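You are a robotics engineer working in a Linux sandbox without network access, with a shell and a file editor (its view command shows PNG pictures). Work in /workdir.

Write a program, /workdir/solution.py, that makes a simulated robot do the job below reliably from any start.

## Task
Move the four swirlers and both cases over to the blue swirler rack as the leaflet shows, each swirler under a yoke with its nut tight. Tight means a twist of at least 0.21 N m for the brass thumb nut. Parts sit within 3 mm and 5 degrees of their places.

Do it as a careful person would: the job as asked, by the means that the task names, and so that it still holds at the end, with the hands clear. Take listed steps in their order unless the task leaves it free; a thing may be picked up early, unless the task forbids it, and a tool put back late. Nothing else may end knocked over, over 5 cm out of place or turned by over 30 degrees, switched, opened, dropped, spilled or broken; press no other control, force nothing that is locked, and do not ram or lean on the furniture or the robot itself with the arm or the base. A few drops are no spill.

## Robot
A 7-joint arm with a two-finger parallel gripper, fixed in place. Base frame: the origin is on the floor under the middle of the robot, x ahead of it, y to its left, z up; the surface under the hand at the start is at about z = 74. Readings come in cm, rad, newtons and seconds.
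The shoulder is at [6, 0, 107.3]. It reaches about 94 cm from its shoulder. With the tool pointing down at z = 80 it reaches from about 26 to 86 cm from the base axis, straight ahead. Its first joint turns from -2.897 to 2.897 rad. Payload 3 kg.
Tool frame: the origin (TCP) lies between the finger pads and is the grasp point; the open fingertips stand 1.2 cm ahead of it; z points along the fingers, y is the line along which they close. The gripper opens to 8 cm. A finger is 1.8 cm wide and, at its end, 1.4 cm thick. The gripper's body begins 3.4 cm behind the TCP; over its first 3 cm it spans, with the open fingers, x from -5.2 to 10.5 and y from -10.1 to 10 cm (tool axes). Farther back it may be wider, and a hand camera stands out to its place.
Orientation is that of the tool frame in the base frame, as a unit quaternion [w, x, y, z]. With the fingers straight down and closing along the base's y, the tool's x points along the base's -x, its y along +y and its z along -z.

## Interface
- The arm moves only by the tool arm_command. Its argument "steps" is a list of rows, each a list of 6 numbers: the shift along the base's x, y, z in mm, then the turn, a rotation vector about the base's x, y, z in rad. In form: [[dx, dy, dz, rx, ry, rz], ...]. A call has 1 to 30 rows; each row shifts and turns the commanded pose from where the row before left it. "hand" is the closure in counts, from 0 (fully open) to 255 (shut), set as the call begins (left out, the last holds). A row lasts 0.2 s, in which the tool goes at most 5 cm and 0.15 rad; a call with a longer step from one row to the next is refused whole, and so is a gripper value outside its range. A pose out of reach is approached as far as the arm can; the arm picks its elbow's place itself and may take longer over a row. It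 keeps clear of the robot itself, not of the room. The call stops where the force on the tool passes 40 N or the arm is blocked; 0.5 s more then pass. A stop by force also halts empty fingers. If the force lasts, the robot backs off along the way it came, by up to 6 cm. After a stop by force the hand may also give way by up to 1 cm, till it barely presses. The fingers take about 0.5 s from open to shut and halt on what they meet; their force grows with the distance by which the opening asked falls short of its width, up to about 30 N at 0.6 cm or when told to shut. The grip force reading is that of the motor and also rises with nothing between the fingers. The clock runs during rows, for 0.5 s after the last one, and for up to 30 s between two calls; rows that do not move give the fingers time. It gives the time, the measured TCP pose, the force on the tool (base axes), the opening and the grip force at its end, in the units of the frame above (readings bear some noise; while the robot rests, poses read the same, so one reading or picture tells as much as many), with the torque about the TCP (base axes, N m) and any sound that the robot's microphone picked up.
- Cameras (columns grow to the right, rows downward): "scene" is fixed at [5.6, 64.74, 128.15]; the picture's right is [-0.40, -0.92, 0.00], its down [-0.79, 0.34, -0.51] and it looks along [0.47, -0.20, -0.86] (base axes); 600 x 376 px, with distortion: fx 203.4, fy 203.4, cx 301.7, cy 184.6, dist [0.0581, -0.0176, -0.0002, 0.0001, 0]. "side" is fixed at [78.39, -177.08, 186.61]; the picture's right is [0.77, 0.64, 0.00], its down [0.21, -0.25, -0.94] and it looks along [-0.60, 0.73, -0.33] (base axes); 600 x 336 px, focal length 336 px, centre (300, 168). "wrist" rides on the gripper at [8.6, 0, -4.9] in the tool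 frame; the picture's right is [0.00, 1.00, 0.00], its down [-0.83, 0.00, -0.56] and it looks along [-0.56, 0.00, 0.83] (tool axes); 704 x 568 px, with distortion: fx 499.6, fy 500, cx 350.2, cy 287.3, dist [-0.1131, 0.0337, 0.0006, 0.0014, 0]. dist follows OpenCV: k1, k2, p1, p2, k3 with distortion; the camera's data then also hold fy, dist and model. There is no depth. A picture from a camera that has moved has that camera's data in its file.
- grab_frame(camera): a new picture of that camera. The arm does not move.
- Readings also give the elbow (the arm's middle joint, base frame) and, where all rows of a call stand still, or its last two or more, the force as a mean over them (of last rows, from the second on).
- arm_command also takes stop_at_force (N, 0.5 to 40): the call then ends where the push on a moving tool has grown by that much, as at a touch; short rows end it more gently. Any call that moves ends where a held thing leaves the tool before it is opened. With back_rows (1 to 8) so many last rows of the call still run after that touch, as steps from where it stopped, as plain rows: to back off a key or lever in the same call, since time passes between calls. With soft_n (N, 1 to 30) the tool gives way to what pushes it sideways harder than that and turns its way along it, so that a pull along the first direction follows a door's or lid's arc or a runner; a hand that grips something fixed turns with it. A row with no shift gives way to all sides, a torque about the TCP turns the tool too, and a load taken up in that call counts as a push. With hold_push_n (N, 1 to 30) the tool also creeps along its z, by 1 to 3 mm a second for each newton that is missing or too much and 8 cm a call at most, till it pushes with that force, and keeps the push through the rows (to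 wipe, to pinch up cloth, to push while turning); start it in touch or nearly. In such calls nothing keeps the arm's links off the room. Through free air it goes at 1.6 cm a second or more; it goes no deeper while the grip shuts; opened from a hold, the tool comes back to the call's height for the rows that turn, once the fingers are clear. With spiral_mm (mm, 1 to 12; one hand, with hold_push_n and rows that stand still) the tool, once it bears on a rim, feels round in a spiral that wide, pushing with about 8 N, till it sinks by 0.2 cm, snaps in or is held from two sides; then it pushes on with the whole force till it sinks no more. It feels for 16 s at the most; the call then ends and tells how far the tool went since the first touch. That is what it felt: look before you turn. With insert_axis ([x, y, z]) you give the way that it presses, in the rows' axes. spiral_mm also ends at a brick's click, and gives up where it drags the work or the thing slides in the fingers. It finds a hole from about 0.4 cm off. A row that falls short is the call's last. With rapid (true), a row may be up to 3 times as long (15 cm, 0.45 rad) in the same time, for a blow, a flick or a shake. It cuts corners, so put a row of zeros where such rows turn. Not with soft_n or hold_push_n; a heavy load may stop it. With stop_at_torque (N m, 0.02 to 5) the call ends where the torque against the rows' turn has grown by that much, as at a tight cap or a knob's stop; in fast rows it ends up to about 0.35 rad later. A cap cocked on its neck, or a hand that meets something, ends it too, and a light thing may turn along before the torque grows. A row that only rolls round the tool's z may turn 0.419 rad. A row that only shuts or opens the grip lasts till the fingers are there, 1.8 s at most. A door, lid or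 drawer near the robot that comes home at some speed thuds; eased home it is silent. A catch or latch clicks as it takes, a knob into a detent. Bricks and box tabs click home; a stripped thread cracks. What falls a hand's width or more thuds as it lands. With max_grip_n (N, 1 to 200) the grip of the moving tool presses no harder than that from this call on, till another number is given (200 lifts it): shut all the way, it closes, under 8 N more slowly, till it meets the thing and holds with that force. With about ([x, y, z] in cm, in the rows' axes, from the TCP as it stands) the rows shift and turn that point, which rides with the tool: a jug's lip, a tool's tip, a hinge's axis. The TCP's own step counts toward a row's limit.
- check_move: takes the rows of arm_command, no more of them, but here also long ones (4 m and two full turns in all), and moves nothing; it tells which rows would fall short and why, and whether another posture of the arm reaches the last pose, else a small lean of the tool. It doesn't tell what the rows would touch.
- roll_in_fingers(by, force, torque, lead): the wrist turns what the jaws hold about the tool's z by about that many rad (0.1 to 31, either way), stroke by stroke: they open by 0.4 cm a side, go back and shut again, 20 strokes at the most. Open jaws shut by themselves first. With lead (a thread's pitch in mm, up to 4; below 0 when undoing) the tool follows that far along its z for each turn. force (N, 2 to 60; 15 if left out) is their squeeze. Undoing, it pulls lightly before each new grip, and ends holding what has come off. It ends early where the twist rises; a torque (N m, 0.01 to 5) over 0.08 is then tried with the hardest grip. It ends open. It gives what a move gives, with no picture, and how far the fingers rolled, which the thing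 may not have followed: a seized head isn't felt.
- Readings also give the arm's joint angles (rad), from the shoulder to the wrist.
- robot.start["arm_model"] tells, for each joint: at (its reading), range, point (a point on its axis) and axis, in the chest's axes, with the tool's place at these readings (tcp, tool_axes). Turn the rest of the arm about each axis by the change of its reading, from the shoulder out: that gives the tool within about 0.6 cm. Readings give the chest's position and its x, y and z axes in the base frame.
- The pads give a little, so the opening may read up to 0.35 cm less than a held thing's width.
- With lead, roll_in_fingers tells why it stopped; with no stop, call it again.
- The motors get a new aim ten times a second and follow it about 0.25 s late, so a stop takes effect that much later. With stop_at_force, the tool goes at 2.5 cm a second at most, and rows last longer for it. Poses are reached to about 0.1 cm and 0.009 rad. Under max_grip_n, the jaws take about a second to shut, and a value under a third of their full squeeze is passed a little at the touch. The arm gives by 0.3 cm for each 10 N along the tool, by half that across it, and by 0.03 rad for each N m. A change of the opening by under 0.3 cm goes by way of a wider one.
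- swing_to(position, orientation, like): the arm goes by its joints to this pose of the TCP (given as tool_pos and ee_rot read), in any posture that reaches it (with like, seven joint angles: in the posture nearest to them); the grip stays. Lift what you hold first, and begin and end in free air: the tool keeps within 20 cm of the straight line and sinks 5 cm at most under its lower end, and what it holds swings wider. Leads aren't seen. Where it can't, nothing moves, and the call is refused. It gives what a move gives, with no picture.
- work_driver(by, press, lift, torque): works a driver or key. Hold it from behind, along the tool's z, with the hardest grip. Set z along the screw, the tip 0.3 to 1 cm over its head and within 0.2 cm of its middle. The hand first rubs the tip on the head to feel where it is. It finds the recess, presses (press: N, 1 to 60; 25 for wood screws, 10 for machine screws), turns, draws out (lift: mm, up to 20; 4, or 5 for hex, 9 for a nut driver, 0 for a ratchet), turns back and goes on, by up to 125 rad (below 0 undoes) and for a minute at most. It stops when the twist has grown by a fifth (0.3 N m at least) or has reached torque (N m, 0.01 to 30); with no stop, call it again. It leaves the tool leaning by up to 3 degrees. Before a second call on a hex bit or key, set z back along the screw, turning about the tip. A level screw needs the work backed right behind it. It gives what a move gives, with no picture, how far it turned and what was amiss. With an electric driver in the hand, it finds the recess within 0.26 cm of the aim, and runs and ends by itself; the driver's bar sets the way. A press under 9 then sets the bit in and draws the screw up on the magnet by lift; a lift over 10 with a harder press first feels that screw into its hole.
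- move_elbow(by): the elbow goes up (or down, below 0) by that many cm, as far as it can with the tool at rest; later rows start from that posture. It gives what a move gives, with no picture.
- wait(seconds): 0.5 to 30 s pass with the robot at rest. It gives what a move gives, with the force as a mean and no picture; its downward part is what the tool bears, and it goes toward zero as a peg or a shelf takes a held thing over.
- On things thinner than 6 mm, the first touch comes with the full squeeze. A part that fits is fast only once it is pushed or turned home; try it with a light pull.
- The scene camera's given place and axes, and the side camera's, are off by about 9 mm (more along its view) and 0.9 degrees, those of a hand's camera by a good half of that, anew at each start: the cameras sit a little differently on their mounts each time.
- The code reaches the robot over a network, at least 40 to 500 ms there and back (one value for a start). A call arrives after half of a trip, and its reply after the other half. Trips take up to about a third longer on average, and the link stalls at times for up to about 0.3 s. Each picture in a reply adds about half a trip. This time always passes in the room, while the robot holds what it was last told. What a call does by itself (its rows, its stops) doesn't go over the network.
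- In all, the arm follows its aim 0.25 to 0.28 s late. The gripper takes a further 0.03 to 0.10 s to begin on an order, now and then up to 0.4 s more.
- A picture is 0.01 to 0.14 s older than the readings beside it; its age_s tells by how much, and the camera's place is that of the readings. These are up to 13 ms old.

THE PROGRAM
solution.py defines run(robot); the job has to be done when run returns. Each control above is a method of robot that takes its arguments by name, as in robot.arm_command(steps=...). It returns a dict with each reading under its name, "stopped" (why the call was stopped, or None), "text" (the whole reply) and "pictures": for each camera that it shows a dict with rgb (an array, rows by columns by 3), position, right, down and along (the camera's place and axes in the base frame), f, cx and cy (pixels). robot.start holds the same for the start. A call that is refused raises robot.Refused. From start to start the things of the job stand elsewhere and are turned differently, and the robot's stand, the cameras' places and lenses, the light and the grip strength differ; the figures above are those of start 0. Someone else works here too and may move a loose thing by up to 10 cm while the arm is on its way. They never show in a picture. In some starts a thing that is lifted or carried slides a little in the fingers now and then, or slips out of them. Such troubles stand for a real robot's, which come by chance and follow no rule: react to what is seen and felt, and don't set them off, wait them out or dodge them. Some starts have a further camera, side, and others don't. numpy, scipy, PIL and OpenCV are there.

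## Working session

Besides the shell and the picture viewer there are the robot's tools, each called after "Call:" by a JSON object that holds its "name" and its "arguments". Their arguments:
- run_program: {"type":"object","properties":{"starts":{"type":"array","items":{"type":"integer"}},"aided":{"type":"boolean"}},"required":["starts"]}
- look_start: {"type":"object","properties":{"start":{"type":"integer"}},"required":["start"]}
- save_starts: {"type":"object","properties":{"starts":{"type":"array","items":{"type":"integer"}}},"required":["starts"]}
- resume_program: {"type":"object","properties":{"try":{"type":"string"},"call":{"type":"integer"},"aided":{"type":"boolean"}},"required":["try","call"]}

Start 0 reads:
t: 0.0
tool_pos: [44.51, 5.09, 102.53]
ee_rot: [0.0, 0.0, 1.0, 0.0]
contact_force: [-0.5, 0.5, 0.1]
moment: [0.0, 0.0, 0.02]
opening: 7.99
gripper_force: 0.1
joint angles: [0.126, -0.431, 0.005, 2.639, 0.003, 0.934, 0.129]
elbow: [0.18, -0.78, 139.15]
chest position: [0.01, -0.02, 107.32]
chest axes: [[1.0, 0.0, 0.0], [0.0, 1.0, 0.0], [0.0, 0.0, 1.0]]
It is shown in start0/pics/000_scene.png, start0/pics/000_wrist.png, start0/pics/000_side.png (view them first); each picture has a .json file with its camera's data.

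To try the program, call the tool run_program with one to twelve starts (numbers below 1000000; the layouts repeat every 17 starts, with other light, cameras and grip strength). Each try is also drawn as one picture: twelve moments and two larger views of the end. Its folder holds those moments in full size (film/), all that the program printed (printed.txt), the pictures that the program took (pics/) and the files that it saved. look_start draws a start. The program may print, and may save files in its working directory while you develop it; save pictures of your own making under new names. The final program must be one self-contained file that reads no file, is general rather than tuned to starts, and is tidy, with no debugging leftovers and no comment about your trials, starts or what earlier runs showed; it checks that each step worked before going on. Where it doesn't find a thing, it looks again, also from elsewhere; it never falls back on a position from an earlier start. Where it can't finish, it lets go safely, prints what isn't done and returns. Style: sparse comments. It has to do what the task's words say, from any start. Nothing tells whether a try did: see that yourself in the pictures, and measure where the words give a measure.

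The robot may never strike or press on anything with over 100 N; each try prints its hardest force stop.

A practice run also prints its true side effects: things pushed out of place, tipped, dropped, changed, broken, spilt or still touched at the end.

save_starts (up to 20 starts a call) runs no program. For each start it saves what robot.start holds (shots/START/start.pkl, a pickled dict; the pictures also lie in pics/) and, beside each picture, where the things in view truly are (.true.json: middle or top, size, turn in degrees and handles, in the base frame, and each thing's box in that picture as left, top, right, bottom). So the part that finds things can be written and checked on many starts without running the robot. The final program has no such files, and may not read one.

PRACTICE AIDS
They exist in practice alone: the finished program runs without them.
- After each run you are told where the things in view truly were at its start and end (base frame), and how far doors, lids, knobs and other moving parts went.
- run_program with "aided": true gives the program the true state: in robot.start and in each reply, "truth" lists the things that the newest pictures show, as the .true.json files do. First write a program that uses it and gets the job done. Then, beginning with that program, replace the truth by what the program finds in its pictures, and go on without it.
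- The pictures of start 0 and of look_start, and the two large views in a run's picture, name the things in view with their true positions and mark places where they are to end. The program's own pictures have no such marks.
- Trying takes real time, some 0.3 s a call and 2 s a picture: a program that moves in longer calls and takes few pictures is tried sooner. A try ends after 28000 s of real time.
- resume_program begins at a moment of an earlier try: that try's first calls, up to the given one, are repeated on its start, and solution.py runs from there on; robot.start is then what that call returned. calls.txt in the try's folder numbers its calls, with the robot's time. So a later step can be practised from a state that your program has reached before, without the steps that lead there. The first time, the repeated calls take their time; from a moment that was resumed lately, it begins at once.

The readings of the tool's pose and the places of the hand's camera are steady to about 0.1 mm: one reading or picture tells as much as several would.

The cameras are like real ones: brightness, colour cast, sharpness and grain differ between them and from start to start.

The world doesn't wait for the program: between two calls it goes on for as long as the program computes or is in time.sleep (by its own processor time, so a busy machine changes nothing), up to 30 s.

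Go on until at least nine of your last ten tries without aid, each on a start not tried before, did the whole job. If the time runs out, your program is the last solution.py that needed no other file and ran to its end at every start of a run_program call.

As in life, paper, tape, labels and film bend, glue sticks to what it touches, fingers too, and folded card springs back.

```bash
cd /workdir; ls -laR . | head -50; cat start0/pics/*.json; nproc; python3 -c "import cv2, scipy, numpy; print(cv2.__version__, scipy.__version__, numpy.__version__)"
```

```text
.:
total 16
drwxr-xr-x  4 agent agent 4096 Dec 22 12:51 .
drwxr-xr-x 22 root  root  4096 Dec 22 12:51 ..
drwxr-xr-x  2 agent agent 4096 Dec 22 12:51 pics
drwxr-xr-x  3 agent agent 4096 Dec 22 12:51 start0

./pics:
total 8
drwxr-xr-x 2 agent agent 4096 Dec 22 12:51 .
drwxr-xr-x 4 agent agent 4096 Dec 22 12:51 ..

./start0:
total 12
drwxr-xr-x 3 agent agent 4096 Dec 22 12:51 .
drwxr-xr-x 4 agent agent 4096 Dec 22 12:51 ..
drwxr-xr-x 2 agent agent 4096 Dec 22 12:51 pics

./start0/pics:
total 1096
drwxr-xr-x 2 agent agent   4096 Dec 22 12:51 .
drwxr-xr-x 3 agent agent   4096 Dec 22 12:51 ..
-rw-r--r-- 1 agent agent    273 Jan  1  1970 000_scene.json
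-rw-r--r-- 1 agent agent 330853 Jan  1  1970 000_scene.png
-rw-r--r-- 1 agent agent    197 Jan  1  1970 000_side.json
-rw-r--r-- 1 agent agent 267843 Jan  1  1970 000_side.png
-rw-r--r-- 1 agent agent    271 Jan  1  1970 000_wrist.json
-rw-r--r-- 1 agent agent 496626 Jan  1  1970 000_wrist.png
{"position": [5.6, 64.74, 128.15], "right": [-0.3982, -0.9173, 0.0], "down": [-0.7889, 0.3425, -0.5102], "along": [0.468, -0.2032, -0.8601], "f": 203.4, "cx": 301.7, "cy": 184.6, "fy": 203.4, "dist": [0.0581, -0.0176, -0.0002, 0.0001, 0], "model": "radial", "age_s": 0.035}{"position": [78.39, -177.08, 186.61], "right": [0.7702, 0.6378, 0.0], "down": [0.2097, -0.2533, -0.9444], "along": [-0.6023, 0.7274, -0.3288], "f": 336.4, "cx": 300.0, "cy": 168.0, "age_s": 0.024}{"position": [35.95, 5.1, 107.45], "right": [-0.0004, 1.0, -0.0004], "down": [0.8277, 0.0006, 0.5611], "along": [0.5611, -0.0001, -0.8277], "f": 499.6, "cx": 350.2, "cy": 287.3, "fy": 500.0, "dist": [-0.1131, 0.0337, 0.0006, 0.0014, 0], "model": "radial", "age_s": 0.041}2
4.12.0 1.16.1 2.3.5
```

View /workdir/start0/pics/000_scene.png

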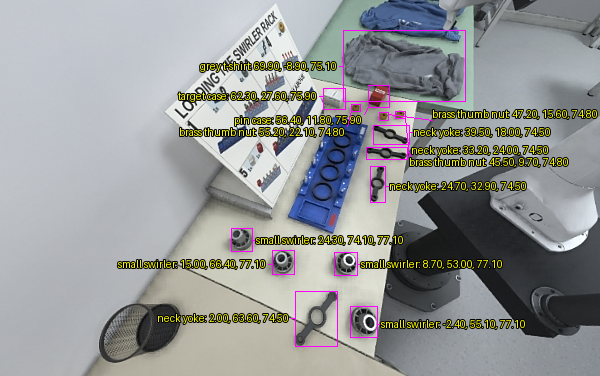

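View /workdir/start0/pics/000_wrist.png

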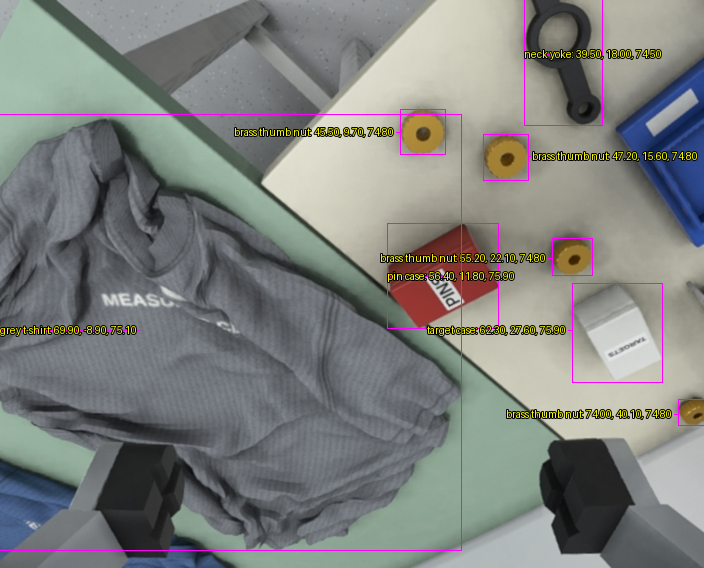

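View /workdir/start0/pics/000_side.png

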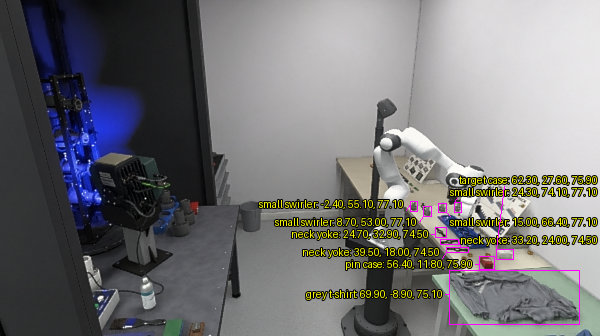

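Call:
{"name": "save_starts", "arguments": {"starts": [0,1,2,3,4,5,6,7,8,9,10,11,12,13,14,15,16]}}

```text
shots/0: start.pkl, pics/000_scene.true.json, pics/000_wrist.true.json, pics/000_side.true.json
shots/1: start.pkl, pics/000_scene.true.json, pics/000_wrist.true.json, pics/000_side.true.json
shots/2: start.pkl, pics/000_scene.true.json, pics/000_wrist.true.json, pics/000_side.true.json
shots/3: start.pkl, pics/000_scene.true.json, pics/000_wrist.true.json, pics/000_side.true.json
shots/4: start.pkl, pics/000_scene.true.json, pics/000_wrist.true.json, pics/000_side.true.json
shots/5: start.pkl, pics/000_scene.true.json, pics/000_wrist.true.json, pics/000_side.true.json
shots/6: start.pkl, pics/000_scene.true.json, pics/000_wrist.true.json, pics/000_side.true.json
shots/7: start.pkl, pics/000_scene.true.json, pics/000_wrist.true.json, pics/000_side.true.json
shots/8: start.pkl, pics/000_scene.true.json, pics/000_wrist.true.json, pics/000_side.true.json
shots/9: start.pkl, pics/000_scene.true.json, pics/000_wrist.true.json, pics/000_side.true.json
shots/10: start.pkl, pics/000_scene.true.json, pics/000_wrist.true.json, pics/000_side.true.json
shots/11: start.pkl, pics/000_scene.true.json, pics/000_wrist.true.json, pics/000_side.true.json
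shots/12: start.pkl, pics/000_scene.true.json, pics/000_wrist.true.json, pics/000_side.true.json
shots/13: start.pkl, pics/000_scene.true.json, pics/000_wrist.true.json, pics/000_side.true.json
shots/14: start.pkl, pics/000_scene.true.json, pics/000_wrist.true.json, pics/000_side.true.json
shots/15: start.pkl, pics/000_scene.true.json, pics/000_wrist.true.json, pics/000_side.true.json
shots/16: start.pkl, pics/000_scene.true.json, pics/000_wrist.true.json, pics/000_side.true.json
```

```bash
cd /workdir; ls shots/0/pics; cat shots/0/pics/000_scene.true.json; echo; python3 -c "
import pickle
s=pickle.load(open('shots/0/start.pkl','rb'))
for k,v in s.items():
    if k!='pictures': print(k, v)
for k,v in s['pictures'].items():
    print(k, {a:(b if a!='rgb' else b.shape) for a,b in v.items()})
"
```

```text
000_scene.json
000_scene.png
000_scene.true.json
000_side.json
000_side.png
000_side.true.json
000_wrist.json
000_wrist.png
000_wrist.true.json
{"time_s": 0.0, "things": [{"name": "small swirler", "centre": [15.0, 66.4, 77.1], "size": [4.8, 4.8, 6.2], "yaw": -44.0, "tilt": 0, "foot_top_z": [74.0, 80.2], "box": [272, 250, 294, 274]}, {"name": "neck yoke", "centre": [2.0, 63.6, 74.5], "size": [3.8, 12.4, 1.0], "yaw": 23.0, "tilt": 0, "foot_top_z": [74.0, 75.0], "box": [295, 291, 337, 346]}, {"name": "small swirler", "centre": [-2.4, 55.1, 77.1], "size": [4.8, 4.8, 6.2], "yaw": -164.0, "tilt": 0, "foot_top_z": [74.0, 80.2], "box": [350, 306, 377, 337]}, {"name": "neck yoke", "centre": [24.7, 32.9, 74.5], "size": [3.8, 12.4, 1.0], "yaw": 45.0, "tilt": 0, "foot_top_z": [74.0, 75.0], "box": [370, 166, 385, 202]}, {"name": "small swirler", "centre": [24.3, 74.1, 77.1], "size": [4.8, 4.8, 6.2], "yaw": 8.0, "tilt": 0, "foot_top_z": [74.0, 80.2], "box": [231, 228, 252, 251]}, {"name":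 "neck yoke", "centre": [33.2, 24.0, 74.5], "size": [3.8, 12.4, 1.0], "yaw": 143.0, "tilt": 0, "foot_top_z": [74.0, 75.0], "box": [366, 147, 407, 159]}, {"name": "small swirler", "centre": [8.7, 53.0, 77.1], "size": [4.8, 4.8, 6.2], "yaw": 69.0, "tilt": 0, "foot_top_z": [74.0, 80.2], "box": [334, 252, 357, 275]}, {"name": "neck yoke", "centre": [39.5, 18.0, 74.5], "size": [3.8, 12.4, 1.0], "yaw": 120.0, "tilt": 0, "foot_top_z": [74.0, 75.0], "box": [373, 125, 409, 144]}, {"name": "pin case", "centre": [56.4, 11.8, 75.9], "size": [4.4, 7.0, 3.8], "yaw": -146.0, "tilt": 0, "foot_top_z": [74.0, 77.8], "box": [368, 85, 389, 107]}, {"name": "target case", "centre": [62.3, 27.6, 75.9], "size": [4.4, 7.0, 3.8], "yaw": -54.0, "tilt": 0, "foot_top_z": [74.0, 77.8], "box": [323, 88, 345, 109]}, {"name": "brass thumb nut", "centre": [74.0, 40.1, 74.8], "size": [2.8, 2.8, 1.6], "yaw": 40.0, "tilt": 0, "foot_top_z": [74.0, 75.6]}, {"name": "brass thumb nut", "centre": [47.2, 15.6, 74.8], "size": [2.8, 2.8, 1.6], "yaw": -101.0, "tilt": 0, "foot_top_z": [74.0, 75.6], "box": [379, 112, 388, 120]}, {"name": "brass thumb nut", "centre": [55.2, 22.1, 74.8], "size": [2.8, 2.8, 1.6], "yaw": -78.0, "tilt": 0, "foot_top_z": [74.0, 75.6], "box": [351, 104, 360, 111]}, {"name": "brass thumb nut", "centre": [45.5, 9.7, 74.8], "size": [2.8, 2.8, 1.6], "yaw": 103.0, "tilt": 0, "foot_top_z": [74.0, 75.6], "box": [395, 111, 405, 118]}, {"name": "grey t-shirt", "centre": [69.9, -8.9, 75.1], "corners": [[44.1, -11.8, 76.1], [60.9, -33.9, 75.1], [97.4, -4.5, 75.9], [69.9, 15.1, 75.1]], "top_z": 78.0, "own_corners": [[84.2, -21.1, 74.2], [94.5, 3.8, 74.2], [70.2, 11.2, 74.1], [60.6, -30.1, 74.1]], "lies_open": 0.45, "neck": [48.9, -8.8, 74.9], "box": [343, 30, 465, 101]}]}
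stopped None
text t: 0.0
tool_pos: [44.51, 5.09, 102.53]
ee_rot: [0.0, 0.0, 1.0, 0.0]
contact_force: [-0.5, 0.5, 0.1]
moment: [0.0, 0.0, 0.02]
opening: 7.99
gripper_force: 0.1
joint angles: [0.126, -0.431, 0.005, 2.639, 0.003, 0.934, 0.129]
elbow: [0.18, -0.78, 139.15]
chest position: [0.01, -0.02, 107.32]
chest axes: [[1.0, 0.0, 0.0], [0.0, 1.0, 0.0], [0.0, 0.0, 1.0]]
t 0.0
tool_pos [44.51, 5.09, 102.53]
ee_rot [0.0, 0.0, 1.0, 0.0]
contact_force [-0.5, 0.5, 0.1]
moment [0.0, 0.0, 0.02]
opening 7.99
gripper_force 0.1
joint angles [0.126, -0.431, 0.005, 2.639, 0.003, 0.934, 0.129]
elbow [0.18, -0.78, 139.15]
chest position [0.01, -0.02, 107.32]
chest axes [[1.0, 0.0, 0.0], [0.0, 1.0, 0.0], [0.0, 0.0, 1.0]]
arm_model {'at': [0.12619, -0.4311, 0.00576, 2.63981, 0.00297, 0.93288, 0.12968], 'range': [[-2.86234, 2.86234], [-1.72788, 1.72788], [-2.86234, 2.86234], [0.10472, 3.03687], [-2.86234, 2.86234], [-0.57596, 3.12414], [-3.64774, 2.07694]], 'point': [[6.0, 0.0, 0.0], [6.0, 0.0, 0.0], [-7.1, -1.66, 28.71], [0.33, -0.67, 32.16], [35.79, 3.97, 15.92], [35.79, 3.97, 15.92], [44.52, 5.11, 5.22]], 'axis': [[0.0, 0.0, 1.0], [-0.1259, 0.992, 0.0], [-0.4145, -0.0526, 0.9085], [-0.131, 0.9914, -0.0024], [0.7966, 0.1038, -0.5955], [-0.1293, 0.9916, 0.0], [0.0, 0.0, -1.0]], 'slides': [False, False, False, False, False, False, False], 'tcp': [44.52, 5.11, -4.78], 'tool_axes': [[-1.0, 0.0, 0.0], [0.0, 1.0, 0.0], [0.0, 0.0, -1.0]]}
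scene {'position': array([  5.6 ,  64.74, 128.15]), 'right': array([-0.3982, -0.9173,  0.    ]), 'down': array([-0.7889,  0.3425, -0.5102]), 'along': array([ 0.468 , -0.2032, -0.8601]), 'f': 203.4, 'cx': 301.7, 'cy': 184.6, 'fy': 203.4, 'dist': array([ 0.0581, -0.0176, -0.0002,  0.0001,  0.    ]), 'model': 'radial', 'age_s': 0.035, 'rgb': (376, 600, 3)}
wrist {'position': array([ 35.95,   5.1 , 107.45]), 'right': array([-4.e-04,  1.e+00, -4.e-04]), 'down': array([8.277e-01, 6.000e-04, 5.611e-01]), 'along': array([ 5.611e-01, -1.000e-04, -8.277e-01]), 'f': 499.6, 'cx': 350.2, 'cy': 287.3, 'fy': 500.0, 'dist': array([-0.1131,  0.0337,  0.0006,  0.0014,  0.    ]), 'model': 'radial', 'age_s': 0.041, 'rgb': (568, 704, 3)}
side {'position': array([  78.39, -177.08,  186.61]), 'right': array([0.7702, 0.6378, 0.    ]), 'down': array([ 0.2097, -0.2533, -0.9444]), 'along': array([-0.6023,  0.7274, -0.3288]), 'f': 336.4, 'cx': 300.0, 'cy': 168.0, 'age_s': 0.024, 'rgb': (336, 600, 3)}
```

```bash
cd /workdir; mkdir -p tmp; python3 -c "
import cv2, numpy as np
ims=[cv2.imread(f'shots/{i}/pics/000_scene.png') for i in range(17)]
print([im.shape for im in ims])
for i,im in enumerate(ims): cv2.putText(im,str(i),(5,25),0,0.8,(0,0,255),2)
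ims=[cv2.resize(im,(600,376)) for im in ims]+[np.zeros((376,600,3),np.uint8)]
cv2.imwrite('tmp/a.png',np.vstack([np.hstack(ims[r*3:r*3+3]) for r in range(3)]))
cv2.imwrite('tmp/b.png',np.vstack([np.hstack(ims[9+r*3:9+r*3+3]) for r in range(3)]))
cv2.imwrite('tmp/c.png',cv2.resize(ims[0][0:376,150:450],None,fx=3,fy=3,interpolation=cv2.INTER_CUBIC))
"
```

```text
[(376, 600, 3), (376, 600, 3), (376, 600, 3), (376, 600, 3), (376, 600, 3), (376, 600, 3), (376, 600, 3), (376, 600, 3), (376, 600, 3), (376, 600, 3), (376, 600, 3), (376, 600, 3), (376, 600, 3), (376, 600, 3), (376, 600, 3), (376, 600, 3), (376, 600, 3)]
```

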